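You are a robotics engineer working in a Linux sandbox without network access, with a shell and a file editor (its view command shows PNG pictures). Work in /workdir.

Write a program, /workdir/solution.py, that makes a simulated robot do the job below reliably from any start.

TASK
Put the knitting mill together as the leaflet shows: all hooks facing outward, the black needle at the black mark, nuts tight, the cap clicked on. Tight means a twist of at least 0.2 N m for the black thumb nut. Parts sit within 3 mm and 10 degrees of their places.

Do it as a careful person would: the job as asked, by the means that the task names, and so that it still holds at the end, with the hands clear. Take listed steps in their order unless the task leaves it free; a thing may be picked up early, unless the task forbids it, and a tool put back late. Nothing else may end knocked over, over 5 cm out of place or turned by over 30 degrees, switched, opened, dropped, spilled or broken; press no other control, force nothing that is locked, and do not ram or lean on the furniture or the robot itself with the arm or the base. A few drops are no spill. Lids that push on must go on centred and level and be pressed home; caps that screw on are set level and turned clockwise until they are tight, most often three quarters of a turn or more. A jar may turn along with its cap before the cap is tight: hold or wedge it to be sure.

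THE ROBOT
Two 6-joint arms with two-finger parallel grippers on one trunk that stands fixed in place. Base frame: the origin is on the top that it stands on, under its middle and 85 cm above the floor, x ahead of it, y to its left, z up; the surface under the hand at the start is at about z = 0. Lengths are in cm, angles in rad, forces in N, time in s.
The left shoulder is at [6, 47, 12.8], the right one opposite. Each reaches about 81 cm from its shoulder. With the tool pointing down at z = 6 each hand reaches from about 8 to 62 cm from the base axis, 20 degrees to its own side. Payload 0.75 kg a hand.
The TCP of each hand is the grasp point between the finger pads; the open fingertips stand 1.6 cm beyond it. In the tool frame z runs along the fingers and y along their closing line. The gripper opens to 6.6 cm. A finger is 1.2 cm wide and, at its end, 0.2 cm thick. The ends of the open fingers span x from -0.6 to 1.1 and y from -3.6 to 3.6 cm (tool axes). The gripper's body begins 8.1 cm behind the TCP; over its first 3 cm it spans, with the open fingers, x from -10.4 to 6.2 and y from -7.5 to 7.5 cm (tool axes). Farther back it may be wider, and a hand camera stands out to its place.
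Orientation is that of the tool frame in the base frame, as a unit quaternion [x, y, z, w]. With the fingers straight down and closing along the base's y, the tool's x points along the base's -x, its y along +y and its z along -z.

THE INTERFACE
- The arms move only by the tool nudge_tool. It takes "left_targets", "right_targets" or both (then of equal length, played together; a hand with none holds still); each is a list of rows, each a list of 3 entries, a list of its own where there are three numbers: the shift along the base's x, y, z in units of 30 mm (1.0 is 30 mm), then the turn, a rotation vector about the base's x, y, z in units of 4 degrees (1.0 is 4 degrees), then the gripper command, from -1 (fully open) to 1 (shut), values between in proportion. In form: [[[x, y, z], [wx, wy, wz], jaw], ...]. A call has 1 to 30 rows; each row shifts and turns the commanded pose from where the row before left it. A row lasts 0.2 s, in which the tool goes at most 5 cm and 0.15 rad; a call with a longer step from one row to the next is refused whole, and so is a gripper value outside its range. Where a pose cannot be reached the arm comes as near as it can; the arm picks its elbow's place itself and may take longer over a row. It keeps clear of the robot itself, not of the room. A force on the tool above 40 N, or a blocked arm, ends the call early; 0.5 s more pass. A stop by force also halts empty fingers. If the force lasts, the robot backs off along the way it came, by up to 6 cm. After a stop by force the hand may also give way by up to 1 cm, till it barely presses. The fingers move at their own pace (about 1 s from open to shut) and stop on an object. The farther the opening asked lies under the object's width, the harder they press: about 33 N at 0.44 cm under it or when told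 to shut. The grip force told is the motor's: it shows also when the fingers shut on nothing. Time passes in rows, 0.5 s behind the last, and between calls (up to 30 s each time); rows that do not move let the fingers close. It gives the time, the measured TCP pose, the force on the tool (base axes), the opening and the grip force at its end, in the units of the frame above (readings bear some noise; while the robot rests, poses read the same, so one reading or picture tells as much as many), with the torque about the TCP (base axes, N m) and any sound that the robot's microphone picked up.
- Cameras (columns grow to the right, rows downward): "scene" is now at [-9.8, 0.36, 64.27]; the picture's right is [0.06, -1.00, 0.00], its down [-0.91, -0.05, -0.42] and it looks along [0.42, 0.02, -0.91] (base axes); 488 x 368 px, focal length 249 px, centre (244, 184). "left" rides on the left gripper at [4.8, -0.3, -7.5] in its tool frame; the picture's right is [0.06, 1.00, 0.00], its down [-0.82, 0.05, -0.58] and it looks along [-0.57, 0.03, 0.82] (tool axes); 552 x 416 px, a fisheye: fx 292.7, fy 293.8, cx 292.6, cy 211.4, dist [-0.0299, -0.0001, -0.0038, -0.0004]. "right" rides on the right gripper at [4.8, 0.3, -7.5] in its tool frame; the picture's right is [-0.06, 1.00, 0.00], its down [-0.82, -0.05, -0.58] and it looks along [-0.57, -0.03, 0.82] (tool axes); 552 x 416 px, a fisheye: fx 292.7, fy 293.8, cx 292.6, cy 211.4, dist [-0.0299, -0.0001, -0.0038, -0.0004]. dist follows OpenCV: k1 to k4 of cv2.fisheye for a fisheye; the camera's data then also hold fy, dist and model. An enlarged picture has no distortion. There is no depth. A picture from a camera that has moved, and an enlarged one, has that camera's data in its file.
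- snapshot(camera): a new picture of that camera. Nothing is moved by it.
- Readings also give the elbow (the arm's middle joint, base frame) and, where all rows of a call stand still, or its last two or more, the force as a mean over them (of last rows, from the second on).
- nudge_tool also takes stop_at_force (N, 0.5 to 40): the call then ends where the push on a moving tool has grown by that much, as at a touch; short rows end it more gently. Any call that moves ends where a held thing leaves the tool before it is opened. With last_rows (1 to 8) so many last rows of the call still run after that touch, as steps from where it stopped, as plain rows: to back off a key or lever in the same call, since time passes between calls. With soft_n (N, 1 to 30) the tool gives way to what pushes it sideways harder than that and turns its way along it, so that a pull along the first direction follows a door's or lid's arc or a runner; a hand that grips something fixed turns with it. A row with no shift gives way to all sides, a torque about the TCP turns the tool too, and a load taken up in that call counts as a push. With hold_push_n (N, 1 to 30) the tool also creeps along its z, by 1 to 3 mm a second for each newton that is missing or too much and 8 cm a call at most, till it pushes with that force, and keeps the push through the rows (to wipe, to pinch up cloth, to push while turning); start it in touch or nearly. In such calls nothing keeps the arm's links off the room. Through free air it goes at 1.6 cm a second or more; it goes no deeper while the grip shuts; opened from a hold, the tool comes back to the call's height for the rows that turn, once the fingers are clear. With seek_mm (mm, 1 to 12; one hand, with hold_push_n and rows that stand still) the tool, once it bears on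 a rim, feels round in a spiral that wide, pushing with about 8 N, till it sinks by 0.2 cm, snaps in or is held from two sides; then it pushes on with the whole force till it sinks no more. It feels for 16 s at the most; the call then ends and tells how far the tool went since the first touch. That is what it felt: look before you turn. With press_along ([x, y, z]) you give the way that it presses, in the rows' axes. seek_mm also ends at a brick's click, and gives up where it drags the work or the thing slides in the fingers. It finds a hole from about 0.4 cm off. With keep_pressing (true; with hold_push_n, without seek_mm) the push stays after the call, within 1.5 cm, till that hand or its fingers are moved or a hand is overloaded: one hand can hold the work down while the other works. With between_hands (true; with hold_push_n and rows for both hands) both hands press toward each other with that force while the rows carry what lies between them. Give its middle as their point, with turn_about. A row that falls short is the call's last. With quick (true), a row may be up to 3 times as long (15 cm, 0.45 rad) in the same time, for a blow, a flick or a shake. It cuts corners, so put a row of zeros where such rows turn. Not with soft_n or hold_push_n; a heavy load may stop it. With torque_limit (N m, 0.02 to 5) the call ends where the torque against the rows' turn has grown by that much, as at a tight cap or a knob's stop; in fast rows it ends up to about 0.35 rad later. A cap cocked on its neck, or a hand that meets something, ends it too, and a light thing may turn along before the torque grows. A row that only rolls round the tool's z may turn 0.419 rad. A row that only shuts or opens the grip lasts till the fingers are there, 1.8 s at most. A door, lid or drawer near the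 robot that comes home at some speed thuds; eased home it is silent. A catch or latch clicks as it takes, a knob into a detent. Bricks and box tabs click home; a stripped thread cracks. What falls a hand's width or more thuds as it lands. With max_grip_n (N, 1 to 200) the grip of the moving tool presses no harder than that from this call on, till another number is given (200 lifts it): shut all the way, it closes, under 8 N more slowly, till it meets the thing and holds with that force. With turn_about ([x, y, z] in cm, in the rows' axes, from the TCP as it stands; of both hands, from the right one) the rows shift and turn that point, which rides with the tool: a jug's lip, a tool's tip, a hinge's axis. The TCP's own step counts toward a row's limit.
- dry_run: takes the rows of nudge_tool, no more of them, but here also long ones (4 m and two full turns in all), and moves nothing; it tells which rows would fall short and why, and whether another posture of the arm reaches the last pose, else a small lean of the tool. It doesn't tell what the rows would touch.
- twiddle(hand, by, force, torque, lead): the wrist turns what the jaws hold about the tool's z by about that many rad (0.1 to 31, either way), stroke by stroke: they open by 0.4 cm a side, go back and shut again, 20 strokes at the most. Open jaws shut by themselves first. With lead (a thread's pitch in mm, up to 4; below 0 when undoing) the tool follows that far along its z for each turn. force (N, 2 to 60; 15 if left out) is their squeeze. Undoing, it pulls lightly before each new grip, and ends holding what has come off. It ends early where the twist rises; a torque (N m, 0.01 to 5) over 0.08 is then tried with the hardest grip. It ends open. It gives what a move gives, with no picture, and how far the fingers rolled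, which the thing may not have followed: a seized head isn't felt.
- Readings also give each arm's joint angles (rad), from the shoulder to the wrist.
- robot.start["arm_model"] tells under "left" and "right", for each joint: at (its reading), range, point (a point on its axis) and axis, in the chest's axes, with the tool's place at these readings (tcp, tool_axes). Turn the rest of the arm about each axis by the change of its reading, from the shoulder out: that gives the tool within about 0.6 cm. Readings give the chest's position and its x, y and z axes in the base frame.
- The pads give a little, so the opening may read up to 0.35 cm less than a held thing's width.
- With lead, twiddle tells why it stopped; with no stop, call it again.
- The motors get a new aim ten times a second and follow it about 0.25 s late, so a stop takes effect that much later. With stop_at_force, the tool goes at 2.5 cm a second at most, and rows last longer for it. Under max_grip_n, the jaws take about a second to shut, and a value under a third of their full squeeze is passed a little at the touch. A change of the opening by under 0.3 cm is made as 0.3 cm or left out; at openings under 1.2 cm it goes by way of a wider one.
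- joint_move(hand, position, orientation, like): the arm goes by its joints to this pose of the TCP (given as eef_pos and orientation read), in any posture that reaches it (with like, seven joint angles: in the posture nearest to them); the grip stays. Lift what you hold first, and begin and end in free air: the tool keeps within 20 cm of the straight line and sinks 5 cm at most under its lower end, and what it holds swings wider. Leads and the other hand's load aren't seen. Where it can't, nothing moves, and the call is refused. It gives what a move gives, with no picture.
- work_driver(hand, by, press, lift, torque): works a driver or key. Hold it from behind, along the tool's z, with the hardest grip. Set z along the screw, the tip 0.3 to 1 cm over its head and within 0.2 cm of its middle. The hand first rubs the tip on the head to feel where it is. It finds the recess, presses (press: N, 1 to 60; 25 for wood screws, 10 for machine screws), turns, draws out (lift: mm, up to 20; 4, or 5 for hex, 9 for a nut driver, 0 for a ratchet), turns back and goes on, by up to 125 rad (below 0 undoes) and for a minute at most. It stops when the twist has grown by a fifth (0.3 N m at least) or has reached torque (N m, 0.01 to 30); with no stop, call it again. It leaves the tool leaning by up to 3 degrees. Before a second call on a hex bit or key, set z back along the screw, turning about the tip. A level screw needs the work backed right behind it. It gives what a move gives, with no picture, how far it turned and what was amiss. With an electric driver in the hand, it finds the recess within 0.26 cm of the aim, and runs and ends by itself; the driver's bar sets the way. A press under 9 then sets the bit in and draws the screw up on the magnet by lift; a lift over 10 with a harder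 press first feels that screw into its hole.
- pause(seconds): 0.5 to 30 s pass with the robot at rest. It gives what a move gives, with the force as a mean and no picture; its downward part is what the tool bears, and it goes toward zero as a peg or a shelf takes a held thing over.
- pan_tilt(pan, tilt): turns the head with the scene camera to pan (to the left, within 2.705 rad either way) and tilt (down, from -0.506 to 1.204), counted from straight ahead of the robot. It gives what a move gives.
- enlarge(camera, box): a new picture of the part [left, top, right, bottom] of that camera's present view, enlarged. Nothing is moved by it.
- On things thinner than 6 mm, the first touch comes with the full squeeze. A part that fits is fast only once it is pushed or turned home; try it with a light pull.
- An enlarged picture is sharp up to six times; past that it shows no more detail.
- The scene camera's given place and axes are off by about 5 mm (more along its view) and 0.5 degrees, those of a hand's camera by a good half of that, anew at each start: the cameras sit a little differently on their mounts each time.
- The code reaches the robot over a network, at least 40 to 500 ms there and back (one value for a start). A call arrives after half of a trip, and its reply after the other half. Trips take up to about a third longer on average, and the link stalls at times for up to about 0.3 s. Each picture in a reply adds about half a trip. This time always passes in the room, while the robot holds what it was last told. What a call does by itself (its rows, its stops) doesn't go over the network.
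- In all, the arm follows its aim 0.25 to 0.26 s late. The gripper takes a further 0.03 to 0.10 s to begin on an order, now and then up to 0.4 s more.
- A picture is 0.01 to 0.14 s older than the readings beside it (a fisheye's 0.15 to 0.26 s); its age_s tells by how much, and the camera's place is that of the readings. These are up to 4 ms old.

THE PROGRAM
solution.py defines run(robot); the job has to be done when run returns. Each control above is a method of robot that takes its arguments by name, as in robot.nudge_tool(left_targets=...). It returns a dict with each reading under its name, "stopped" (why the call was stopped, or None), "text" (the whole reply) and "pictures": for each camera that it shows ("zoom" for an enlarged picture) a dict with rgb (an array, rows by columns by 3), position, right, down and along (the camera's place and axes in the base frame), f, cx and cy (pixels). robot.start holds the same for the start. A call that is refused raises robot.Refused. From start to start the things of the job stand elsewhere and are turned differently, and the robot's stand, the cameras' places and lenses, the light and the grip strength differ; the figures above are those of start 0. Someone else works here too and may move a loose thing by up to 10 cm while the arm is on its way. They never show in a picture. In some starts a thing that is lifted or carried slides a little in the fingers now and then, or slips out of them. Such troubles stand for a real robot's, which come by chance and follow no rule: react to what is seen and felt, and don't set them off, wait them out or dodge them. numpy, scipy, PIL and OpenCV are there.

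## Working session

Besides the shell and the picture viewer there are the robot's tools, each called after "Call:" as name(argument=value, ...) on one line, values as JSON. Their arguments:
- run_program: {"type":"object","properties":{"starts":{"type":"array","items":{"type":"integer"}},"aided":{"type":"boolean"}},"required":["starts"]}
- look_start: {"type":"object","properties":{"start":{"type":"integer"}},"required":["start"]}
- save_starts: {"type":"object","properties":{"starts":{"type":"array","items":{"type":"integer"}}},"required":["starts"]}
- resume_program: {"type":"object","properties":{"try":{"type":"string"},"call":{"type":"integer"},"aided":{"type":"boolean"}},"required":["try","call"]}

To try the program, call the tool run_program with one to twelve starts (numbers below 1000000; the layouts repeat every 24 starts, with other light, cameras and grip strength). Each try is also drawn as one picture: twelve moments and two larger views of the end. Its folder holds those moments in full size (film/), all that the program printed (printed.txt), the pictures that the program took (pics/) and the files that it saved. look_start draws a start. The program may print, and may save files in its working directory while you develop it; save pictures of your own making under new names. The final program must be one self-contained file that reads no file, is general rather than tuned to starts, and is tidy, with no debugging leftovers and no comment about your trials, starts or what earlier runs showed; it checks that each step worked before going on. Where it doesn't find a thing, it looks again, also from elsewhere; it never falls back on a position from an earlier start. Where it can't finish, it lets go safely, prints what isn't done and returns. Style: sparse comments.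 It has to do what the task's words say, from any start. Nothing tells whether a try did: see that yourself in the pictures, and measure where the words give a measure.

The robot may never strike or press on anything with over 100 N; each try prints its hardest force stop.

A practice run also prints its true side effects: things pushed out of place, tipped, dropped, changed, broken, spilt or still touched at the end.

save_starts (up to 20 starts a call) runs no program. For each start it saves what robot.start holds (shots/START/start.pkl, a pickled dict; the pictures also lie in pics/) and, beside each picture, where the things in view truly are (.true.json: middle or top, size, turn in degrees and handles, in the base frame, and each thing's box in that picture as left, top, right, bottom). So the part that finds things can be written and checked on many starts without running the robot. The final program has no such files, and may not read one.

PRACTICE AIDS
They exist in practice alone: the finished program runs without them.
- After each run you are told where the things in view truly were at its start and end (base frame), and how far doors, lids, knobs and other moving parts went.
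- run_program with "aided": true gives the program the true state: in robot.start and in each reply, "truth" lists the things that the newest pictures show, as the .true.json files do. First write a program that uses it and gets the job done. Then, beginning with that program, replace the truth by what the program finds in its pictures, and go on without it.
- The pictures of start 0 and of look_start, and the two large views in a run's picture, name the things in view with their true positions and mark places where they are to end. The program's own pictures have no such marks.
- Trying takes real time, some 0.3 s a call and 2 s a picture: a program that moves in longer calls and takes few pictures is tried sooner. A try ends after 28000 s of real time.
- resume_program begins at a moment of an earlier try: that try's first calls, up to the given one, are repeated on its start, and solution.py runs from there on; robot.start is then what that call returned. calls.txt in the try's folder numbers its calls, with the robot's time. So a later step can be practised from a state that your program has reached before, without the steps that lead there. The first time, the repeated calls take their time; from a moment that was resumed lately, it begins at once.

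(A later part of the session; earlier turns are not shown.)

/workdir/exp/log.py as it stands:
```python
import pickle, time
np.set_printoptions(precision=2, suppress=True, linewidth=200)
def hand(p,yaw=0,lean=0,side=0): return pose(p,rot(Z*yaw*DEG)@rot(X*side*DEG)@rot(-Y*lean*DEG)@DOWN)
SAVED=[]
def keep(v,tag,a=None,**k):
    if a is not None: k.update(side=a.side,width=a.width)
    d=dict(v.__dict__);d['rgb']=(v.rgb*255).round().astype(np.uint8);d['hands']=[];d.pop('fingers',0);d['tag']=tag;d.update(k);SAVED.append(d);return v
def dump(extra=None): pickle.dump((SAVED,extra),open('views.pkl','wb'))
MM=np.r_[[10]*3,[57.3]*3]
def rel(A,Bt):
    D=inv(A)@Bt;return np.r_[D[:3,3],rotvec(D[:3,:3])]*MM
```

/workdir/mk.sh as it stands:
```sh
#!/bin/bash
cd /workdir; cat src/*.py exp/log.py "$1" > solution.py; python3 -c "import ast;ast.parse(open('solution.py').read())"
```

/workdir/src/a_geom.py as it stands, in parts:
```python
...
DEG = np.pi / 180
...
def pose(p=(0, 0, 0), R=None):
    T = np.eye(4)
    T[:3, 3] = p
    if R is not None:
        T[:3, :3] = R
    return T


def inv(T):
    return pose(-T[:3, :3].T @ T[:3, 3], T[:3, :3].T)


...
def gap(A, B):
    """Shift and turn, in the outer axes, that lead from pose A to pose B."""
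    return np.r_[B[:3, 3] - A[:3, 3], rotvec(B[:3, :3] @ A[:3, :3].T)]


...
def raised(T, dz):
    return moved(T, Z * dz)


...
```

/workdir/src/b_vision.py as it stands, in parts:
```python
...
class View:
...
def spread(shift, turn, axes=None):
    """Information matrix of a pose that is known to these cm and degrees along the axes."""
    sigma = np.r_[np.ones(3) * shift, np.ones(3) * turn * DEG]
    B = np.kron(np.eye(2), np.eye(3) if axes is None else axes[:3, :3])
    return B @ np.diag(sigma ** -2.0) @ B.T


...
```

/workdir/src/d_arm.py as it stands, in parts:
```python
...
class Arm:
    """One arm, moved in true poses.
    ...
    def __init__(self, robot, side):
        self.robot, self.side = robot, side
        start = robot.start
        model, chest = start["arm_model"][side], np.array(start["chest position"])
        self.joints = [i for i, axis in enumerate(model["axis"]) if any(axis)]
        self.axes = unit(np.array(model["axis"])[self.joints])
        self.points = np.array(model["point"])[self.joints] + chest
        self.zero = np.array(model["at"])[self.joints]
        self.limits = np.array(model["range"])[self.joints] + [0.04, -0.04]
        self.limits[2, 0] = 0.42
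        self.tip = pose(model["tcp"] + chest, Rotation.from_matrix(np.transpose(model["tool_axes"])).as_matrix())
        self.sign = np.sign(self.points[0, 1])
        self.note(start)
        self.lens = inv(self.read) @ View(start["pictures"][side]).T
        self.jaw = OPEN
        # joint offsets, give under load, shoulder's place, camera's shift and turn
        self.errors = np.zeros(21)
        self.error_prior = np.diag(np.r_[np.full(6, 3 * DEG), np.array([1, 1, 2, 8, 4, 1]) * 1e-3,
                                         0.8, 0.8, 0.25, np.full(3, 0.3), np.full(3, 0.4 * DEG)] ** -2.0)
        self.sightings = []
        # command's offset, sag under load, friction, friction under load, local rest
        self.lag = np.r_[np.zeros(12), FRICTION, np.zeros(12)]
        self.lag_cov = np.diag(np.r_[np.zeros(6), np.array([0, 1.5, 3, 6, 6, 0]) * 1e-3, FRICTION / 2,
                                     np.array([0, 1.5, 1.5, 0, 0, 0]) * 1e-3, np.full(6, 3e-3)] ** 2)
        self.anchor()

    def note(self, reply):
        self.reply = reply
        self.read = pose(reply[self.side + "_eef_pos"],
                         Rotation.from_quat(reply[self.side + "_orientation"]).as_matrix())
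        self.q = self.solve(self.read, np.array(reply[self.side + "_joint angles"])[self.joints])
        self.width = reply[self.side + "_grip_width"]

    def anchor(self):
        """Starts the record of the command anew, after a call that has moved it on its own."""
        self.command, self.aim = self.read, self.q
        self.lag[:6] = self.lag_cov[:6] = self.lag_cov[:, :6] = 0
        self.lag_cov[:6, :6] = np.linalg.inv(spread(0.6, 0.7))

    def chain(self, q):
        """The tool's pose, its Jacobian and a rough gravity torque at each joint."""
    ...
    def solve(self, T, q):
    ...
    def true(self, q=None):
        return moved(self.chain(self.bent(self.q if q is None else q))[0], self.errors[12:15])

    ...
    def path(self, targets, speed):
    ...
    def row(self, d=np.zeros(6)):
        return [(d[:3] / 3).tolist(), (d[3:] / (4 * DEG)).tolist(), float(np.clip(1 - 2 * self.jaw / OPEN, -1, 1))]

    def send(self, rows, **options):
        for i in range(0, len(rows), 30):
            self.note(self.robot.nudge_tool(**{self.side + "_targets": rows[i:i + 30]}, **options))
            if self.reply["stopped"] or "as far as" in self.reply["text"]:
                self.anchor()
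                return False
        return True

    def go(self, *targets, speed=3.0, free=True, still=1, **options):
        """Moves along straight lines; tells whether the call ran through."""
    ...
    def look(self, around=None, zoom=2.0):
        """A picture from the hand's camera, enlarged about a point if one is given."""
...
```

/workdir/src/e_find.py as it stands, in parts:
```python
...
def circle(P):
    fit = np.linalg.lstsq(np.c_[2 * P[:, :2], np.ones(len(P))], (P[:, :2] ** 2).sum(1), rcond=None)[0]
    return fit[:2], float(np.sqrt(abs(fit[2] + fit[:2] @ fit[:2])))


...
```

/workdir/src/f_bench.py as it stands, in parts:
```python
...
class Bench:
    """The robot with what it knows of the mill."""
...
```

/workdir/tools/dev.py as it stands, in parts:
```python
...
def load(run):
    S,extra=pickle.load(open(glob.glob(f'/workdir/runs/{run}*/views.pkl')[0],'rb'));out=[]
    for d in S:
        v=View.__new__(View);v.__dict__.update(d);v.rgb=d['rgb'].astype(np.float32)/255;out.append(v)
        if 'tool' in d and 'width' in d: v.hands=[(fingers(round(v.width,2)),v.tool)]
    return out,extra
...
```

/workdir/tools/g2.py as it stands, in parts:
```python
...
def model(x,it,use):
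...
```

```bash
cd /workdir && cat > tmp/a.py <<'E'
import pickle,numpy as np,cv2
np.set_printoptions(precision=1,suppress=True,linewidth=200)
rows=[]
for run in('012_start0','012_start5'):
  L=pickle.load(open(f'runs/{run}/lag.pkl','rb'))
  for b in (0,1,4):
    D=L[b*58:(b+1)*58];ims=[]
    A=np.array([d[2] for d in D])*1e3;Q=np.array([d[3] for d in D])*1e3
    for j in range(6):
        im=np.full((260,270,3),255,np.uint8);a=A[:,j]-A[:44,j].mean();e=A[:,j]-Q[:,j];sx=120/abs(a[:44]).max()/1.1;m=(e[:44].max()+e[:44].min())/2;sy=100/abs(e[:44]-m).max()
        P=np.c_[135+a*sx,130-(e-m)*sy]
        cv2.polylines(im,[P[:44].astype(np.int32)],False,(200,0,0),1,cv2.LINE_AA)
        for p in P[:44]: cv2.circle(im,tuple(p.astype(int)),2,(200,0,0),-1)
        for p in P[44:]: cv2.circle(im,(int(np.clip(p[0],3,266)),int(p[1])),2,(0,0,255),-1)
        cv2.putText(im,'j%d mid %.1f half %.1f L%.1f'%(j,m,100/sy,D[0][7][j]),(2,12),0,.42,(0,0,0));ims.append(im)
    rows.append(np.hstack(ims))
    if b==0:
        for d in D[43:]: print(d[4],d[5],(d[2]-d[3])*1e3)
cv2.imwrite('tmp/m.png',np.vstack(rows))
E
python3 tmp/a.py
```

```text
1 1 [  2.7   9.6 -21.2  -5.9   6.1   1.9]
1 1 [  0.1 -32.4  -0.4 -13.2  -7.1  -0.1]
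1 3 [ -0.8 -30.6  -2.9 -10.6  -5.3  -1.3]
1 1 [  4.8  13.  -26.   -9.5   8.8   5.9]
1 3 [  4.8  11.7 -22.9 -10.2   5.2   6. ]
4 1 [ -1.3 -32.2  -3.5 -10.6  -3.2  -1.8]
4 1 [  5.2  13.7 -27.   -8.3   6.6   6.2]
12 1 [  3.  -35.3  -2.1 -16.5  -5.6   0.4]
12 1 [  5.5   7.4 -18.9  -9.    2.9   9.3]
1 3 [  6.    7.1 -17.7 -10.8   2.7  10. ]
2 1 [  1.3 -28.6  -6.8 -15.3  -0.9   4.1]
2 1 [  5.9   9.4 -20.   -7.    4.7   5.5]
8 1 [  1.1 -31.2  -1.2 -14.8  -8.4   3.9]
8 1 [  3.9  13.6 -25.6  -6.3   8.    6.3]
8 1 [ -0.5 -34.9  -2.2 -14.1  -5.5  -1.7]
1 1 [  2.4   6.9 -11.9  -3.6   5.    2.6]
1 1 [ -4.1 -34.8   0.9  -6.2  -4.5  -5.1]
1 3 [ -3.8 -33.6   0.2  -6.2  -4.9  -4.8]
1 1 [  4.3  11.3 -22.5  -6.4  14.6   6.5]
1 3 [  3.4   9.8 -20.9  -6.5  14.4   5.7]
4 1 [ -0.  -35.5   1.7  -9.9  -3.1  -0.6]
4 1 [  3.2   4.  -10.1   0.2   4.5   4.4]
12 1 [ -0.4 -34.3  -0.5  -8.7  -4.7  -1.2]
12 1 [  0.1   9.5 -16.7  -1.1   8.3   1.5]
1 3 [ -0.1   8.9 -15.4  -1.1   7.6   1.3]
2 1 [  1.3 -30.2  -5.8  -6.3   0.6  -1.3]
2 1 [  4.7  11.4 -21.2  -3.5  13.2   1.2]
8 1 [  1.  -33.2   1.7 -10.8  -4.4   0.5]
8 1 [  4.7  13.  -25.6  -7.4  11.1   7.4]
8 1 [ -0.8 -30.8  -4.6  -8.5   1.4  -1.3]
```

View /workdir/tmp/m.png

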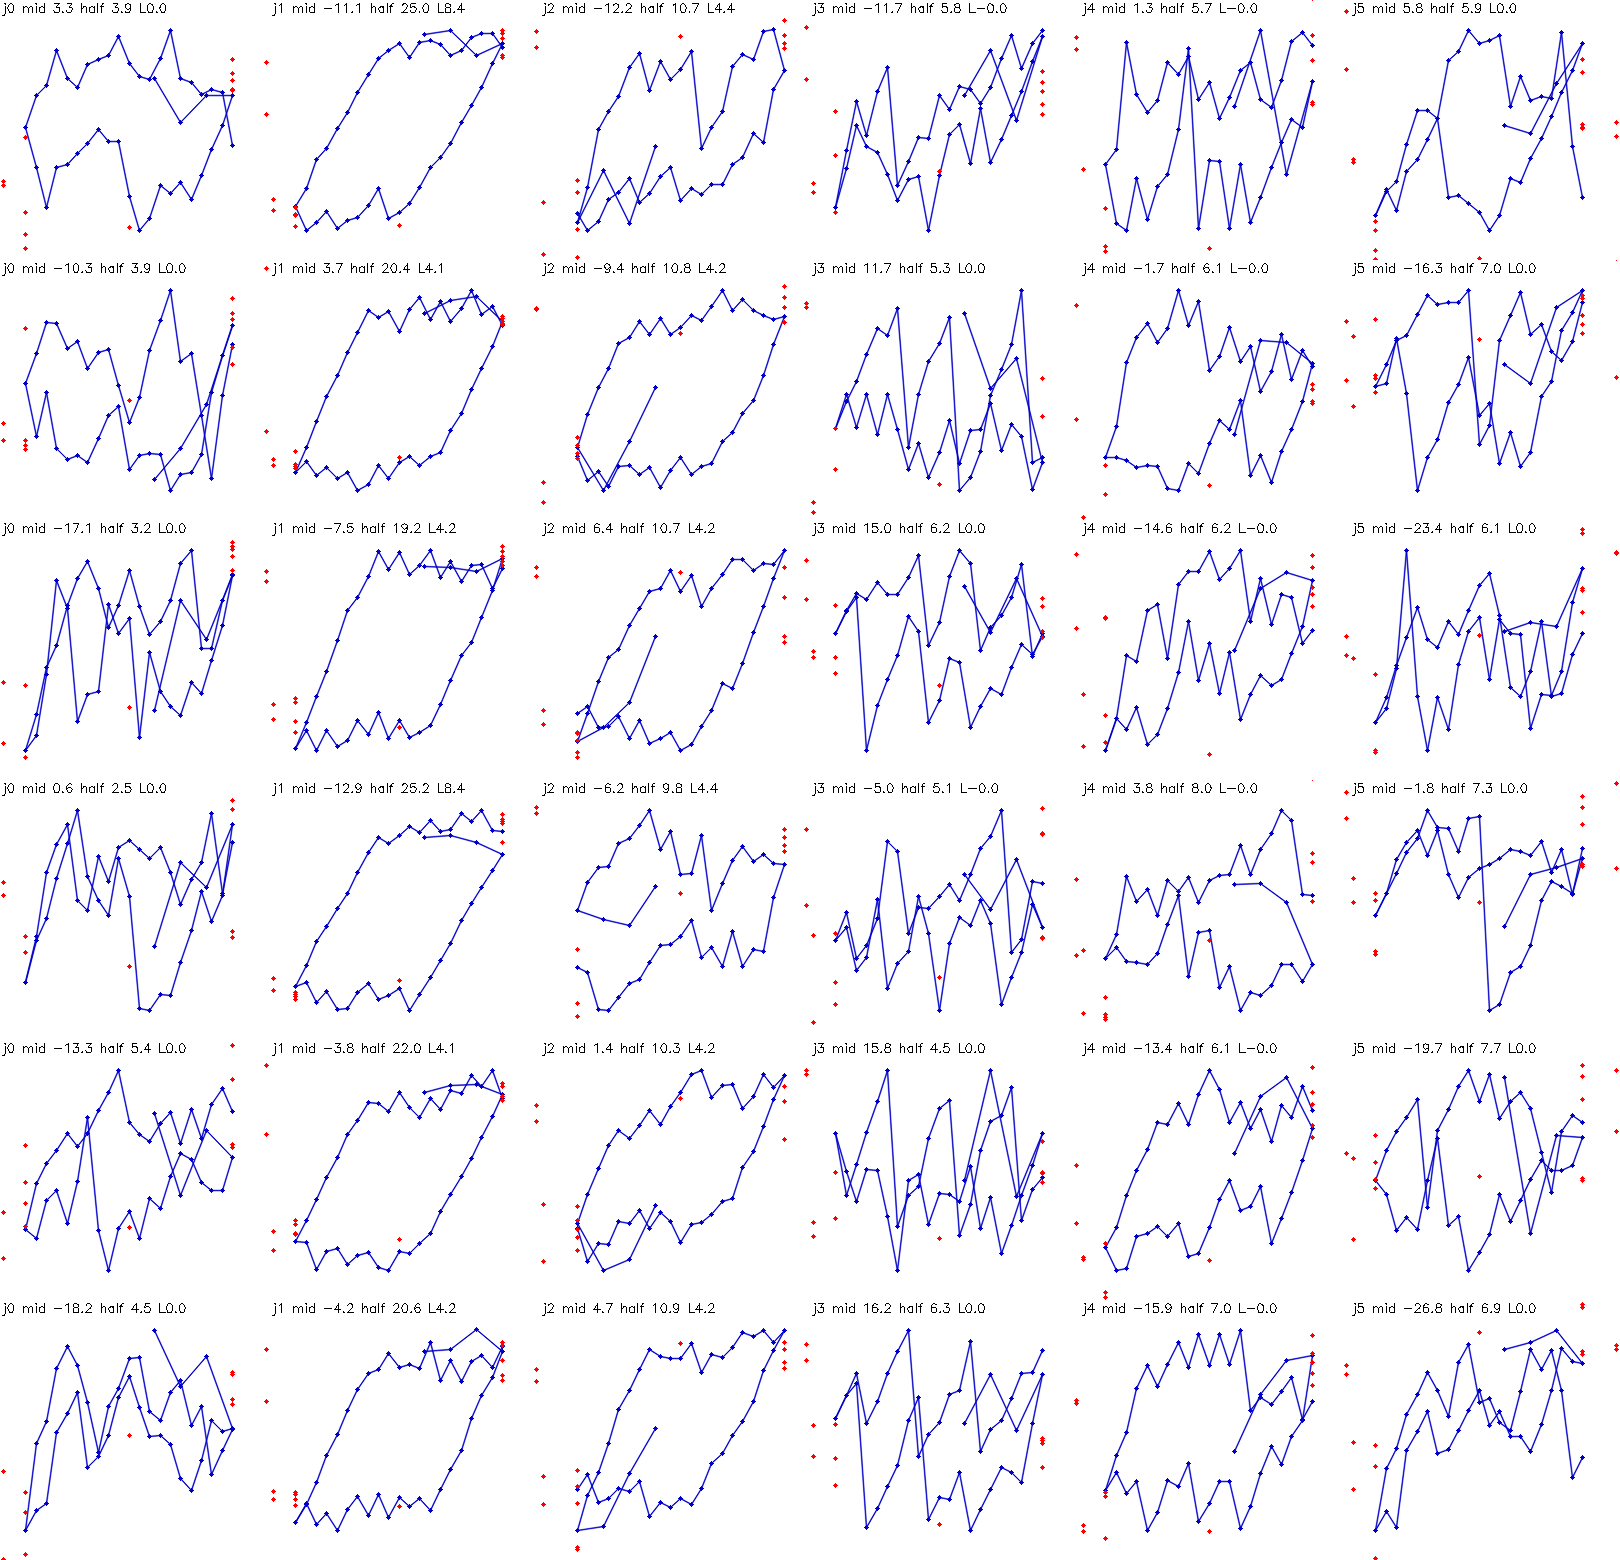

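```bash
cd /workdir && cat > tmp/a.py <<'E'
exec(open('/workdir/tools/dev.py').read())
np.set_printoptions(precision=1,suppress=True,linewidth=200)
class Rb: start=pickle.load(open('shots/0/start.pkl','rb'))
a=Arm(Rb,'left')
L=pickle.load(open(f'runs/012_start0/lag.pkl','rb'))
D=L[:58];q0=D[0][3];T0=a.chain(q0)[0]
for d in D[:44]: print((d[2]-q0)*1e3,(d[3]-q0)*1e3,gap(T0,a.chain(d[3])[0])*np.r_[[10]*3,[1e3]*3],gap(a.chain(d[2])[0],a.chain(d[3])[0])*np.r_[[10]*3,[1e3]*3])
E
python3 tmp/a.py
```

```text
[  5.3  12.7 -14.   -9.7   2.6   6.1] [0. 0. 0. 0. 0. 0.] [0. 0. 0. 0. 0. 0.] [-0.7  3.   1.7 -5.1  8.5  0.5]
[  7.8  24.  -19.5  -6.2   6.6   9.6] [ 4.2 10.1  2.8  0.9 -0.3  4. ] [-2.1 -0.4 -5.4 11.3  5.6 -0.1] [-1.4  3.9 -0.1 -1.5  7.2 -0.9]
[ 10.3  35.2 -25.   -2.7  10.6  13.1] [ 5.7 27.6 -8.4  8.4 11.9  4.6] [ -3.9  -1.7 -10.   25.5  19.7  -0.2] [-1.8  4.  -1.2  4.8 14.5 -2.3]
[ 12.8  46.5 -30.5   0.8  14.6  16.6] [ 8.2 35.9 -8.4  7.1 10.6  5.7] [ -4.6  -2.3 -13.8  32.6  21.2  -1.7] [-1.   4.6 -1.5  4.1  9.2 -5.2]
[ 11.8  42.  -28.3  -0.6  13.   15.2] [ 8.3 36.5 -9.9  7.1 11.6  5.9] [ -4.6  -2.5 -13.6  32.6  21.2  -1.7] [-1.6  3.9 -2.7  7.2 11.9 -4.7]
[ 10.8  37.5 -26.1  -2.   11.4  13.8] [  8.3  38.  -13.9   7.5   9.6   5.8] [ -4.1  -3.8 -13.2  28.3  19.8  -1.6] [-1.7  2.1 -3.7  6.1 13.2 -4. ]
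[  9.8  33.  -23.9  -3.4   9.8  12.4] [  8.3  38.  -13.6   7.5   9.3   5.8] [ -4.1  -3.8 -13.3  28.3  19.8  -1.6] [-2.3  1.6 -5.2  9.2 15.9 -3.5]
[  8.8  28.5 -21.7  -4.8   8.2  11. ] [  8.2  37.7 -13.1   7.5   9.1   5.7] [ -4.1  -3.7 -13.3  28.3  19.8  -1.6] [-2.8  1.2 -6.6 12.4 18.6 -2.9]
[  7.8  24.  -19.5  -6.2   6.6   9.6] [  6.5  38.5 -14.    7.4   9.2   5.5] [ -3.3  -3.6 -13.4  28.3  19.7  -0.2] [-2.6  0.7 -8.1 15.4 21.3 -0.9]
[  6.8  19.5 -17.3  -7.6   5.    8.2] [  6.   37.5 -13.3   2.9   9.    5.5] [ -2.3  -3.  -13.2  29.7  15.5  -0.3] [-2.2  0.8 -9.4 20.  19.8 -0.5]
[  5.8  15.  -15.1  -9.    3.4   6.8] [ 4.7 35.6 -7.1  4.7  4.1  3.8] [ -2.3  -2.4 -14.1  28.3  16.9  -0.2] [ -2.8   0.9 -11.7  21.6  24.    0.2]
[  4.8  10.5 -12.9 -10.4   1.8   5.4] [ 4.9 35.9 -8.   0.9  6.1  4.6] [ -1.8  -2.  -14.   31.1  14.   -0.3] [ -2.8   0.7 -13.   27.5  23.9   0.7]
[  3.8   6.  -10.7 -11.8   0.2   4. ] [ 4.4 35.4 -3.9  0.2  0.7  4.1] [ -1.4  -1.9 -15.   29.7  12.6  -0.3] [ -3.    0.3 -15.4  29.2  25.2   1.2]
[  2.8   1.5  -8.5 -13.2  -1.4   2.6] [ 2.1 33.3 -2.7  1.2 -0.9  1.6] [ -0.6  -1.6 -14.4  26.9  12.6  -0.3] [ -2.8   0.  -16.2  29.4  28.    1.8]
[  1.8  -3.   -6.3 -14.6  -3.    1.2] [-1.1 30.2 -2.5  2.9  1.3 -0.3] [  0.2  -0.7 -13.   25.5  14.1   1.2] [ -2.5   0.3 -16.2  31.1  32.2   3.8]
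[  0.8  -7.5  -4.1 -16.   -4.6  -0.2] [ -2.   18.3  10.1  -1.6 -10.5  -2.1] [  1.1   0.6 -11.3  17.    5.6  -0.2] [ -2.2   1.1 -15.9  25.6  26.6   2.9]
[ -0.2 -12.   -1.9 -17.4  -6.2  -1.6] [-3.5 17.9 10.  -2.8 -7.5 -3.4] [  1.7   1.5 -11.1  19.8   5.6  -0.2] [ -2.1   1.4 -17.1  31.5  29.3   3.5]
[ -1.2 -16.5   0.3 -18.8  -7.8  -3. ] [-4.  16.5 10.5 -3.  -6.5 -9.5] [  1.8   1.9 -10.6  19.7   5.7  -5.9] [ -2.6   1.2 -18.   34.6  32.2  -1.6]
[ -2.2 -21.    2.5 -20.2  -9.4  -4.4] [-4.6 12.6  7.9 -6.  -7.5 -9.7] [ 2.9  1.5 -8.1 14.1  0.  -5.9] [ -2.    0.2 -16.9  31.9  29.3  -1. ]
[ -3.2 -25.5   4.7 -21.6 -11.   -5.8] [-5.1 10.3  8.8 -8.6 -7.2 -9.9] [ 3.5  2.1 -7.3 14.1 -2.8 -5.9] [ -2.    0.3 -17.5  34.9  29.3  -0.5]
[ -4.2 -30.    6.9 -23.  -12.6  -7.2] [ -6.    1.4  11.5 -10.4 -11.1 -10.6] [ 4.2  2.4 -4.1  5.6 -8.4 -5.8] [ -1.8  -0.  -15.7  29.5  26.5   0.1]
[ -5.2 -34.5   9.1 -24.4 -14.2  -8.6] [ -5.5  -0.3  10.8 -13.   -9.8  -9.7] [  4.4   2.6  -3.1   5.5 -11.3  -5.8] [ -2.2  -0.4 -16.1  32.5  26.5   0.7]
[ -6.2 -39.   11.3 -25.8 -15.8 -10. ] [ -8.   -2.9  12.8 -11.9 -11.7 -12.3] [  5.2   3.1  -2.5   2.7 -11.3  -5.8] [ -1.9  -0.5 -16.8  32.6  29.4   1.2]
[ -7.2 -43.5  13.5 -27.2 -17.4 -11.4] [-10.6 -13.3  19.3 -11.  -16.7 -12.2] [  5.8   4.2   0.3  -5.7 -14.1  -2.9] [ -1.8  -0.  -15.4  27.1  29.5   4.6]
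[ -6.2 -39.   11.3 -25.8 -15.8 -10. ] [-10.8 -13.2  19.1 -12.9 -15.9 -12.2] [  6.2   4.5   0.3  -4.3 -15.5  -2.9] [ -0.9   0.9 -14.   25.5  25.2   4. ]
[ -5.2 -34.5   9.1 -24.4 -14.2  -8.6] [-10.2 -16.   22.6 -14.3 -20.4 -11.4] [  6.2   4.5   0.5  -7.2 -18.3  -2.9] [ -0.4   1.5 -12.5  19.7  19.5   3.5]
[ -4.2 -30.    6.9 -23.  -12.6  -7.2] [-10.6 -14.3  19.5 -11.  -15.9 -12.1] [  5.7   4.4   0.7  -5.7 -14.1  -2.9] [ -0.3   2.  -10.9  18.1  20.9   2.9]
[ -3.2 -25.5   4.7 -21.6 -11.   -5.8] [ -8.5 -14.8  19.9 -12.2 -13.3 -12.8] [  4.8   4.7   0.8  -2.9 -14.1  -5.8] [-0.7  2.9 -9.4 17.9 18.1 -0.5]
[ -2.2 -21.    2.5 -20.2  -9.4  -4.4] [ -7.1 -14.3  18.5 -12.1 -12.3 -11.4] [  4.3   4.3   1.   -2.9 -14.1  -5.8] [-0.6  3.  -7.8 14.9 15.3 -1.1]
[ -1.2 -16.5   0.3 -18.8  -7.8  -3. ] [ -7.  -14.6  18.4  -3.9 -12.9  -9.5] [ 2.8  3.5  1.2 -7.1 -7.  -2.8] [-1.6  2.8 -6.2  7.6 19.6  1.2]
[ -0.2 -12.   -1.9 -17.4  -6.2  -1.6] [ -6.2 -14.7  16.2  -3.9 -10.6 -11.5] [ 2.5  3.3  1.9 -7.2 -7.  -5.6] [-1.3  3.2 -4.1  4.6 16.8 -2.1]
[  0.8  -7.5  -4.1 -16.   -4.6  -0.2] [ -5.4 -14.2  15.1  -3.9 -10.  -10.6] [ 2.2  3.   2.  -7.2 -7.  -5.6] [-1.1  3.5 -2.6  1.5 14.  -2.7]
[  1.8  -3.   -6.3 -14.6  -3.    1.2] [ -5.1 -11.7  12.2  -2.4  -6.  -10.5] [ 1.8  2.9  1.7 -4.3 -4.2 -5.6] [-0.9  3.9 -1.5  1.3 14.  -3.2]
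[  2.8   1.5  -8.5 -13.2  -1.4   2.6] [-3.1 -8.9 11.3 -3.5 -5.3 -8.4] [ 1.2  2.5  0.7 -1.5 -4.2 -5.7] [-1.   4.1 -1.1  1.1 11.2 -3.8]
[  3.8   6.  -10.7 -11.8   0.2   4. ] [-1.6 -1.1  5.5 -1.3 -1.7 -7.1] [ 0.5  1.3 -1.1  2.7  0.  -5.7] [-1.1  3.5 -1.5  2.3 12.7 -4.3]
[  4.8  10.5 -12.9 -10.4   1.8   5.4] [-0.4 -0.4  4.3 -1.2 -1.3 -6. ] [ 0.1  0.9 -1.1  2.7  0.  -5.7] [-0.9  3.6 -0.1 -0.8  9.9 -4.9]
[  5.8  15.  -15.1  -9.    3.4   6.8] [-0.3  3.6  3.9  0.3 -1.2 -0.4] [-0.2  0.6 -2.8  5.7  2.8 -0.1] [-0.7  3.9 -0.4 -1.   9.9  0.2]
[  6.8  19.5 -17.3  -7.6   5.    8.2] [-0.4  9.3  2.7  2.6 -0.1 -0.8] [-0.5  0.3 -5.   9.9  7.  -0.1] [-0.4  4.1 -1.2  0.1 11.4 -0.3]
[  7.8  24.  -19.5  -6.2   6.6   9.6] [ 2.5 16.6 -2.1  3.   3.6  2. ] [-1.6 -0.7 -6.9 15.6  9.9 -0.1] [-0.9  3.6 -1.6  2.7 11.4 -0.9]
[  8.8  28.5 -21.7  -4.8   8.2  11. ] [ 3.7 19.7 -2.8  2.7  5.7  3.2] [-2.1 -0.7 -8.1 19.8 11.3 -0.2] [-0.8  4.2 -1.4  3.8 10.1 -1.5]
[  9.8  33.  -23.9  -3.4   9.8  12.4] [ 5.2 21.1 -4.3  2.8  5.7  4.7] [-2.6 -1.3 -8.3 19.8 11.3 -0.2] [-0.8  4.1 -0.2  0.7  7.4 -2.1]
[ 10.8  37.5 -26.1  -2.   11.4  13.8] [ 5.9 24.5 -4.1  6.1  5.1  2.2] [-3.5 -1.8 -9.9 21.2 15.5 -3. ] [-1.1  4.1 -0.4 -1.   9.  -5.4]
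[ 11.8  42.  -28.3  -0.6  13.   15.2] [ 7.  29.1 -5.3  6.1  6.2 10.4] [ -3.9  -2.1 -11.6  25.6  16.9   4. ] [-0.9  4.3 -0.7  0.3  7.5  1. ]
[ 12.8  46.5 -30.5   0.8  14.6  16.6] [10.1 36.9 -9.3  6.7  8.6 14.7] [ -5.1  -3.2 -14.   31.2  19.6   5.4] [-1.5  3.7 -1.7  2.8  7.6  1.8]
```

```bash
cd /workdir && cat > tmp/a.py <<'E'
exec(open('/workdir/tools/dev.py').read())
np.set_printoptions(precision=2,suppress=True,linewidth=200)
class Rb: start=pickle.load(open('shots/0/start.pkl','rb'))
a=Arm(Rb,'left')
p=Rb.start['pictures']['left'];print({k:v for k,v in p.items() if k!='rgb'});print(Rb.start['arm_model']['left'])
print(Rb.start['text'][:1500])
import os
for run in ('006_start0','007_start0'):
  if not os.path.exists(f'runs/{run}/log.pkl'): continue
  L=pickle.load(open(f'runs/{run}/log.pkl','rb'));E=[];C=[];last=None
  for n,k,r in L:
    if 'left_eef_pos' in r:
        q=np.array(r['left_joint angles'])[a.joints];T=pose(r['left_eef_pos'],Rotation.from_quat(r['left_orientation']).as_matrix());last=q
        E.append(gap(a.chain(q)[0],T)*np.r_[[10]*3,[1e3]*3])
    elif n=='snapshot' and k['camera']=='left':
        C.append(gap(a.chain(last)[0]@a.lens,View(r['pictures']['left']).T)*np.r_[[10]*3,[1e3]*3])
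  E=np.array(E);C=np.array(C);print(len(E),E.mean(0),E.std(0));print(E[5:15])
  if len(C): print(len(C),C.mean(0),C.std(0))
E
python3 tmp/a.py
```

```text
{'position': array([24.3 , 29.99, 43.11]), 'right': array([-0.06,  1.  ,  0.01]), 'down': array([0.82, 0.04, 0.57]), 'along': array([ 0.57,  0.04, -0.82]), 'f': 292.7, 'cx': 292.6, 'cy': 211.4, 'fy': 293.8, 'dist': array([-0.03, -0.  , -0.  , -0.  ]), 'model': 'fisheye', 'age_s': 0.181}
{'at': [0.63094, -0.15638, 0.0, 1.30917, -0.0007, 1.99788, 0.62902], 'range': [[-3.05433, 3.05433], [-1.81514, 1.22173], [0.0, 0.0], [0.03491, 3.10669], [-3.05433, 3.05433], [-1.8326, 2.19911], [-3.05433, 3.05433]], 'point': [[6.0, 47.0, -4.8], [6.0, 47.0, 0.0], [6.0, 47.0, 0.0], [6.98, 46.29, 30.56], [21.73, 35.51, 38.68], [29.11, 30.11, 42.74], [29.04, 30.18, 32.27]], 'axis': [[0.0, 0.0, -1.0], [0.5899, 0.8075, 0.0], [0.0, 0.0, 0.0], [0.5899, 0.8075, 0.0], [-0.738, 0.5391, -0.4059], [0.5897, 0.8076, 0.0006], [0.007, -0.0058, 1.0]], 'slides': [False, False, False, False, False, False, False], 'tcp': [28.98, 30.23, 22.77], 'tool_axes': [[-1.0, 0.0008, 0.0062], [0.0008, 1.0, 0.0058], [-0.0062, 0.0058, -1.0]]}
t: 0.0
left_eef_pos: [28.99, 30.22, 35.56]
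left_orientation: [0.0, 1.0, 0.003, -0.003]
left_wrist_force: [0.0, 0.0, 0.1]
left_torque: [0.01, 0.02, 0.0]
left_grip_width: 6.6
left_grasp_force: 0.0
left_joint angles: [0.63, -0.157, 0.0, 1.309, 0.0, 1.998, 0.628]
left_elbow: [7.0, 46.3, 43.41]
right_eef_pos: [39.76, -46.94, 32.53]
right_orientation: [0.0, 1.0, 0.0, -0.004]
right_wrist_force: [0.2, 0.6, 0.3]
right_torque: [0.14, -0.21, 0.04]
right_grip_width: 6.6
right_grasp_force: 0.1
right_joint angles: [0.002, -0.014, 0.0, 1.258, 0.0, 1.908, 0.002]
right_elbow: [11.5, -47.01, 42.9]
chest position: [-0.01, -0.0, 12.82]
chest axes: [[1.0, 0.0, 0.0], [0.0, 1.0, 0.0], [0.0, 0.0, 1.0]]
head pan, tilt: [0.058, 1.136]
74 [ 0.17 -0.04 -0.29  0.01  0.45  0.26] [0.23 0.17 0.24 1.18 1.14 0.95]
[[ 0.48  0.15 -0.56  2.27  0.91 -0.44]
 [ 0.34 -0.05 -0.45  0.34  0.25 -0.35]
 [ 0.71 -0.11 -0.46 -0.49  0.63 -0.82]
 [ 0.46  0.05 -0.64  1.25 -0.26 -0.31]
 [ 0.14 -0.19 -0.14 -0.84 -0.72  0.03]
 [ 0.07 -0.52  0.32 -3.94 -0.55 -0.98]
 [-0.24 -0.18 -0.06  0.11  1.66  1.87]
 [ 0.2  -0.18 -0.52  0.29  1.82  0.42]
 [-0.38 -0.63 -0.16 -1.86 -2.21  0.51]
 [ 0.17 -0.02 -0.3   0.8   0.27  1.04]]
33 [ 0.12  0.5   0.08  0.02 -0.24  0.65] [0.6  0.72 0.32 1.21 0.68 0.68]
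```

```bash
cd /workdir && cat start0/pics/000_left.json | head -c 900; echo; python3 - <<'E'
s=open('/workdir/src/d_arm.py').read()
s=s.replace('''        model, chest = start["arm_model"][side], np.array(start["chest position"])
''','''        model = start["arm_model"][side]
        chest = np.subtract(start[side + "_eef_pos"], model["tcp"])
''')
s=s.replace('''        self.lens = inv(self.read) @ View(start["pictures"][side]).T
''','''        self.lens = inv(self.tip) @ View(start["pictures"][side]).T
''')
a=s.index('    def note(self, reply):');b=s.index('    def anchor(self):')
s=s[:a]+'''    def note(self, reply):
        """Takes the joint angles that agree best with all of the rounded readings."""
        self.reply, self.width = reply, reply[self.side + "_grip_width"]
        told = pose(reply[self.side + "_eef_pos"], Rotation.from_quat(reply[self.side + "_orientation"]).as_matrix())
        q = (np.array(reply[self.side + "_joint angles"])[self.joints] / DEG).round(1) * DEG
        T, J, _ = self.chain(q)
        info = spread(0.015, 0.05)
        self.q = q + np.linalg.solve(J.T @ info @ J + np.eye(6) / (0.03 * DEG) ** 2, J.T @ info @ gap(T, told))
        self.read = self.chain(self.q)[0]

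'''+s[b:]
open('/workdir/src/d_arm.py','w').write(s)
E
cat > exp/e12.py <<'E'
def run(robot):
    B=Bench(robot);L,R=B.arms;LOG=[]
    try:
      R.go(raised(R.true(),5));R.go(hand([28,-32,34]))
      for a in (L,R):
        s=a.sign
        def jump(q,n=1,still=1,tag='',pic=False):
            rows=[];q0=a.aim
            for k in range(1,n+1):
                T=a.chain(q0+(q-q0)*k/n)[0];rows.append(a.row(gap(a.command,T)));a.command=T
            a.aim=q;a.send(rows+[a.row()]*still);LOG.append([a.side,tag,q.copy(),a.q.copy(),n,still,a.reply[a.side+'_wrist_force'],a.chain(a.q)[2],a.reply[a.side+'_joint angles']])
            if pic: a.look();LOG[-1].append(a.q.copy())
        for p,yaw in (((24,5*s,16),-90*s),((11,20*s,13),0),((30,30*s,9),0)):
            a.go(hand([*p[:2],20],yaw),hand(p,yaw));q0=a.aim.copy()
            amp=np.array([10,45,22,14,16,14])*1e-3*[1,1,-1,1,1,1]
            for u in np.r_[np.linspace(0,1,5)[1:],np.linspace(1,-1,21)[1:],np.linspace(-1,1,21)[1:]]: jump(q0+amp*u,tag='loop',n=1 if s>0 else 4)
            for u,n,st in ((-1,1,1),(-1,1,3),(1,1,1),(1,1,3),(-1,4,1),(1,4,1),(-1,12,1),(1,12,1),(1,1,3),(-2,2,1),(2,2,1),(-2,8,1),(2,8,1),(0,8,1)): jump(q0+amp*u,n,st,'jump',p[0]==24)
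        a.go(hand([26,32*s,25]))
    finally:
      pickle.dump(LOG,open('lag.pkl','wb'))
E
./mk.sh exp/e12.py
```

```text
{"position": [24.3, 29.99, 43.11], "right": [-0.0568, 0.9983, 0.0064], "down": [0.8205, 0.0431, 0.5701], "along": [0.5689, 0.0377, -0.8216], "f": 292.7, "cx": 292.6, "cy": 211.4, "fy": 293.8, "dist": [-0.0299, -0.0001, -0.0038, -0.0004], "model": "fisheye", "age_s": 0.181}
```

Call:
run_program(starts=[0])

```text
start 0: the program ran to its end; ended at 586 s after 386 calls; force stops 0; side effects: none; picture: runs/013_start0/film.png
truly, at the start (base frame, cm): yellow gear ring middle [32.4, 31.1, 1.4], turned -71.0 degrees; teal clamp ring middle [24.8, -24.0, 1.4], turned -50.0 degrees; black hook needle middle [11.0, 21.4, 4.5], turned -180.0 degrees; blue hook needle middle [11.0, 17.8, 4.5], turned -180.0 degrees; blue hook needle middle [11.0, 14.2, 4.5], turned -180.0 degrees; blue hook needle middle [11.0, -14.2, 4.5], turned -180.0 degrees; blue hook needle middle [11.0, -17.8, 4.5], turned -180.0 degrees; blue hook needle middle [11.0, -21.4, 4.5], turned -180.0 degrees; blue hook needle middle [11.0, -25.0, 4.5], turned -180.0 degrees; blue hook needle middle [11.0, -28.6, 4.5], turned -180.0 degrees; blue hook needle middle [11.0, -32.2, 4.5], turned -180.0 degrees; blue hook needle middle [11.0, 32.2, 4.5], turned -180.0 degrees; blue hook needle middle [11.0, 28.6, 4.5], turned -180.0 degrees; blue hook needle middle [11.0, 25.0, 4.5], turned -180.0 degrees; white crank wheel middle [10.9, -2.8, 4.2], turned -90.0 degrees; green yarn guide middle [19.4, 24.0, 1.5], turned -78.0 degrees
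truly, at the end (base frame, cm): yellow gear ring middle [32.4, 31.1, 1.4], turned -71.0 degrees; teal clamp ring middle [24.8, -24.0, 1.4], turned -50.0 degrees; black hook needle middle [11.0, 21.4, 4.5], turned -180.0 degrees; blue hook needle middle [11.0, 17.8, 4.5], turned -180.0 degrees; blue hook needle middle [11.0, 14.2, 4.5], turned -180.0 degrees; blue hook needle middle [11.0, -14.2, 4.5], turned -180.0 degrees; blue hook needle middle [11.0, -17.8, 4.5], turned -180.0 degrees; blue hook needle middle [11.0, -21.4, 4.5], turned -180.0 degrees; blue hook needle middle [11.0, -25.0, 4.5], turned -180.0 degrees; blue hook needle middle [11.0, -28.6, 4.5], turned -180.0 degrees; blue hook needle middle [11.0, -32.2, 4.5], turned -180.0 degrees; blue hook needle middle [11.0, 32.2, 4.5], turned -180.0 degrees; blue hook needle middle [11.0, 28.6, 4.5], turned -180.0 degrees; blue hook needle middle [11.0, 25.0, 4.5], turned -180.0 degrees; white crank wheel middle [10.9, -2.8, 4.2], turned -90.0 degrees; green yarn guide middle [19.4, 24.0, 1.5], turned -78.0 degrees
```

```bash
cd /workdir && cat > tmp/a.py <<'E'
import pickle,numpy as np,cv2
np.set_printoptions(precision=1,suppress=True,linewidth=200)
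rows=[]
L=pickle.load(open(f'runs/013_start0/lag.pkl','rb'))
for b in (0,1,2,3,4):
    D=L[b*58:(b+1)*58];ims=[]
    A=np.array([d[2] for d in D])*1e3;Q=np.array([d[3] for d in D])*1e3
    for j in range(6):
        im=np.full((220,270,3),255,np.uint8);a=A[:,j]-A[:44,j].mean();e=A[:,j]-Q[:,j];sx=120/abs(a[:44]).max()/1.1;m=(e[:44].max()+e[:44].min())/2;sy=85/abs(e[:44]-m).max()
        P=np.c_[135+a*sx,115-(e-m)*sy]
        cv2.polylines(im,[P[:44].astype(np.int32)],False,(200,0,0),1,cv2.LINE_AA)
        for p in P[:44]: cv2.circle(im,tuple(p.astype(int)),2,(200,0,0),-1)
        for p in P[44:]: cv2.circle(im,(int(np.clip(p[0],3,266)),int(p[1])),2,(0,0,255),-1)
        cv2.putText(im,'j%d mid %.1f half %.1f L%.1f'%(j,m,85/sy,D[0][7][j]),(2,12),0,.42,(0,0,0));ims.append(im)
    rows.append(np.hstack(ims))
    if b in(0,3):
        for d in D[44:]: print(d[4],d[5],(d[2]-d[3])*1e3,(d[9]-d[3])*1e3)
cv2.imwrite('tmp/m.png',np.vstack(rows))
E
python3 tmp/a.py
```

```text
1 1 [  0.9 -30.8  -2.1 -17.6  -5.6  -2.2] [ 0.5 -4.4  6.3 -0.1 -2.1  0.3]
1 3 [  0.7 -29.2  -4.2 -16.4  -4.2  -2.2] [ 0.1 -3.9  5.6  0.9 -1.1  0.2]
1 1 [  3.1  11.3 -21.4  -5.7   3.7   3.1] [ 0.  -3.9  5.6  0.9 -2.   0.2]
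1 3 [  3.   10.8 -19.8  -5.8   3.5   3.1] [ 0.2 -3.8  5.5  1.1 -1.8  0.2]
4 1 [ -1.8 -35.1   0.1 -11.3  -4.3  -5.7] [-0.4 -4.7  5.6  1.1 -1.7 -0.8]
4 1 [  4.6  10.6 -22.8  -9.    5.8   4.9] [ 0.6 -3.9  5.5 -0.3 -1.2  0.7]
12 1 [  0.4 -32.6  -2.2 -11.2  -3.7   3.6] [-0.7 -4.4  5.8  1.1 -1.9 -0.7]
12 1 [  5.5   9.6 -21.6  -9.3   5.1   4.8] [ 0.5 -4.1  4.8  0.8 -0.3  0. ]
1 3 [  4.8   9.  -19.7  -9.1   3.8   4.6] [ 0.1 -4.1  5.3  1.1 -1.6 -0.2]
2 1 [  0.6 -33.3   0.8 -16.3  -7.7   1.7] [-0.  -4.7  5.9  0.3 -1.3  0. ]
2 1 [  5.9   9.  -22.4  -9.1   5.2  11.6] [ 0.  -4.7  6.   0.7 -1.2 -0.1]
8 1 [  2.5 -28.2  -7.5 -16.2  -0.5   8.1] [-0.2 -5.3  6.1  0.5 -1.1  0.3]
8 1 [  4.1  10.5 -24.3 -12.4   7.4   3.4] [ 0.8 -3.7  5.6  0.2 -1.7  0.6]
8 1 [  0.2 -32.6  -6.5 -12.2  -0.1   2.9] [-0.5 -4.6  6.1  0.5 -0.4  0.4]
1 1 [ -2.  -32.   -0.1 -14.    1.2   0.5] [ 0.6 -1.5  2.5 -0.6 -1.6  0.6]
1 3 [ -1.8 -31.2  -1.4 -13.9   1.2   0.5] [ 0.6 -1.7  2.5 -0.7 -1.9  0.6]
1 1 [  1.1  11.5 -23.2  -6.5  13.6   4.6] [ 0.6 -0.7  0.4 -0.4 -0.1  0. ]
1 3 [  0.9  11.  -21.8  -6.6  13.4   4.5] [ 0.9 -0.5 -0.  -0.3  0.2  0.2]
4 1 [ -2.9 -27.7  -5.3  -9.5   6.1  -1.2] [ 0.8 -0.8  1.  -0.1 -0.8  0.9]
4 1 [  1.   11.2 -19.8  -5.1   8.3  -2.6] [ 0.4  0.9 -1.6  0.4  0.6 -0.2]
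12 1 [ -4.8 -25.2  -9.2  -8.4   7.6  -9.6] [ 0.4 -0.9  0.6  0.9 -1.1  1.1]
12 1 [  1.1  10.  -18.4  -5.    7.8   4.5] [ 0.9 -0.6  0.1  0.  -0.1  0.7]
1 3 [  0.8   9.5 -16.5  -4.9   6.8   4.4] [ 0.9 -0.5  0.4  0.2 -0.7  0.6]
2 1 [ -5.6 -30.7   0.9  -6.7  -1.7  -8. ] [ 0.3 -1.1  1.7 -0.4 -1.6  0.1]
2 1 [  1.6  11.2 -19.2  -3.1  10.5   1. ] [ 0.6 -1.2  1.6  0.7 -1.1  0.3]
8 1 [ -4.3 -27.9  -2.6 -10.    4.   -0.9] [-1.1 -1.6  2.8  0.2 -1.2 -1. ]
8 1 [  2.5  13.3 -24.2  -4.3  15.3   0.5] [ 1.6  0.5 -1.5  0.1  1.7  1.6]
8 1 [ -4.8 -28.3  -6.8  -6.7   7.9  -9.6] [ 0.3 -0.  -1.3 -0.3  0.7 -0.1]
```

View /workdir/tmp/m.png

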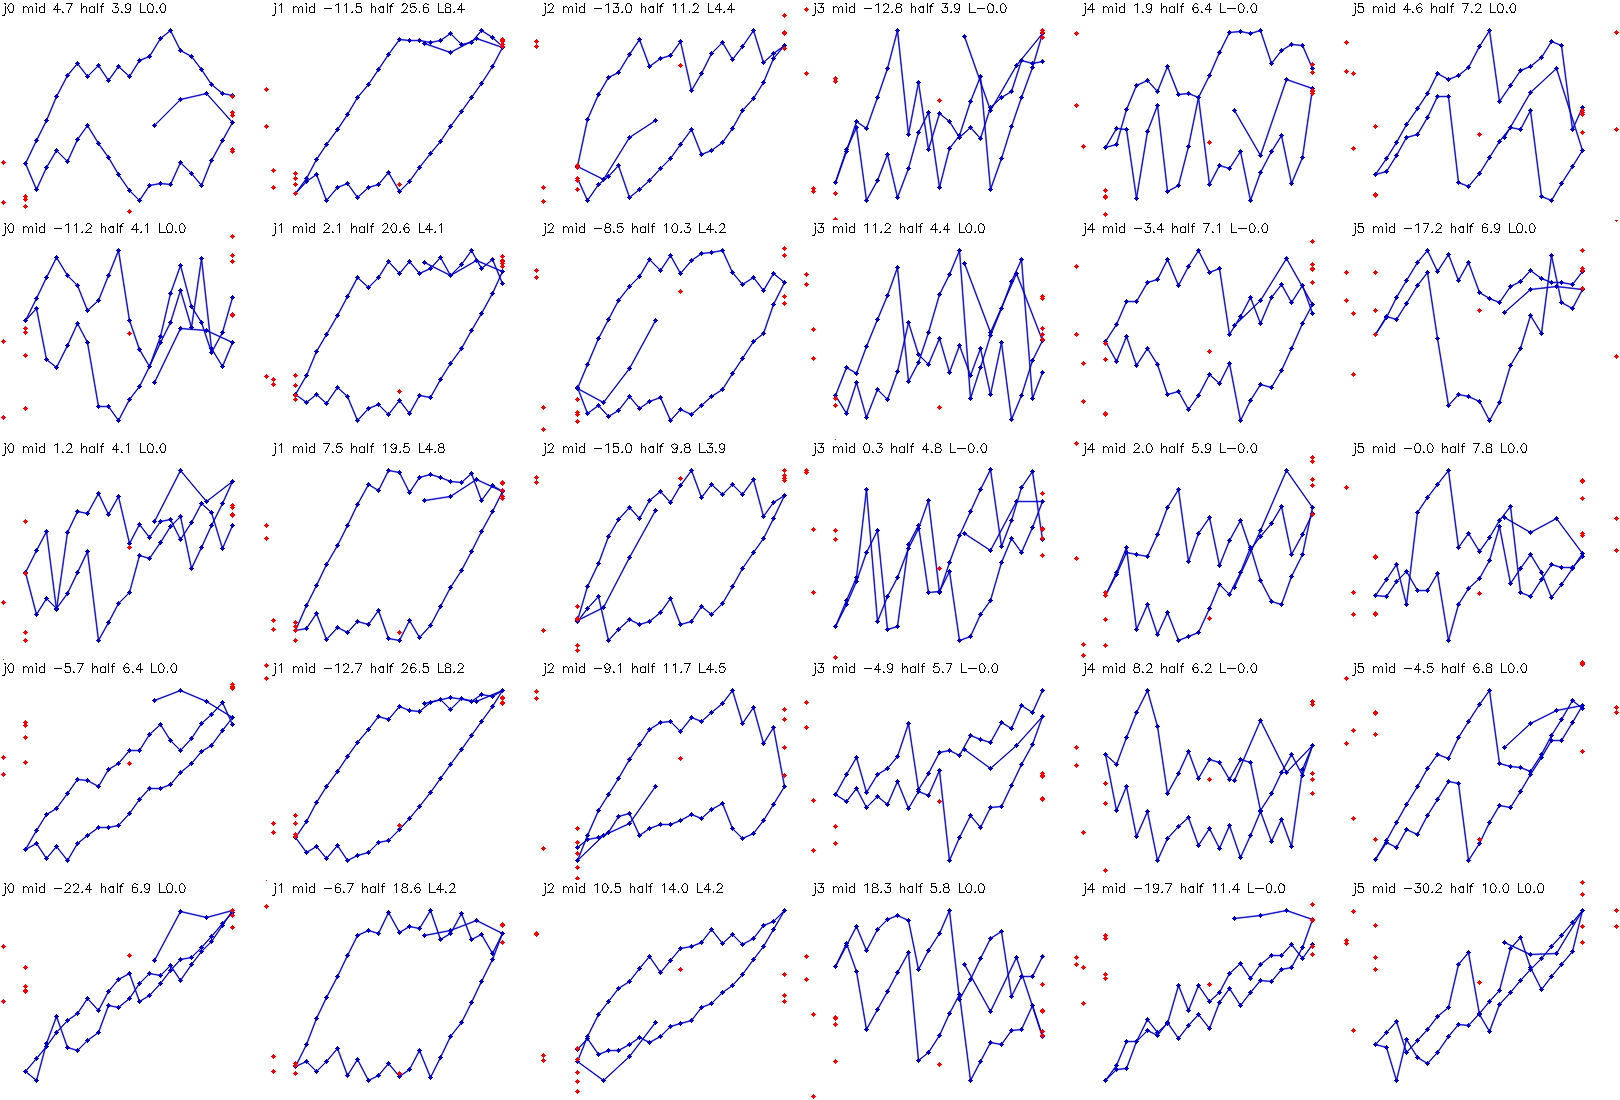

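```bash
cd /workdir && cat > exp/e14.py <<'E'
def run(robot):
    B=Bench(robot);a=B.left
    a.go(hand([34,47,18]))
    def t(d,n,name):
        a.send([a.row(np.array(d)/np.abs(d).max()*(0.5 if any(d[:3]) else 0.02))]+[a.row()]*3);T=a.read;c0=a.look().T
        a.send([a.row(np.array(d,float))]*n+[a.row()]*(3 if n<28 else 0));a.send([a.row()]*2);c1=a.look().T
        print(name,'asked',np.array(d)*n*np.r_[[10]*3,[1e3]*3],'got',gap(T,a.read)*np.r_[[10]*3,[1e3]*3])
    for s in (.004,.008,.012,.016,.022,.033,.04,.06,.07): t([0,-s,0,0,0,0],27,'y %.3f'%s)
    for s in (.1,.2,.3,.4,.6,.9,1.3,1.8,2.5): t([0,0,0,0,0,s*1e-3],27,'rz %.1f'%s)
    for s in (.2,.4,.6,.9,1.3): t([0,0,0,s*1e-3,0,0],27,'rx %.1f'%s)
    print(a.reply['text'])
    print(robot.dry_run(left_targets=[[[.0123,.0234,.0345],[.0123,.0234,.0345],-1]]*3)['text'])
E
./mk.sh exp/e14.py
```

```text
(no output)
```

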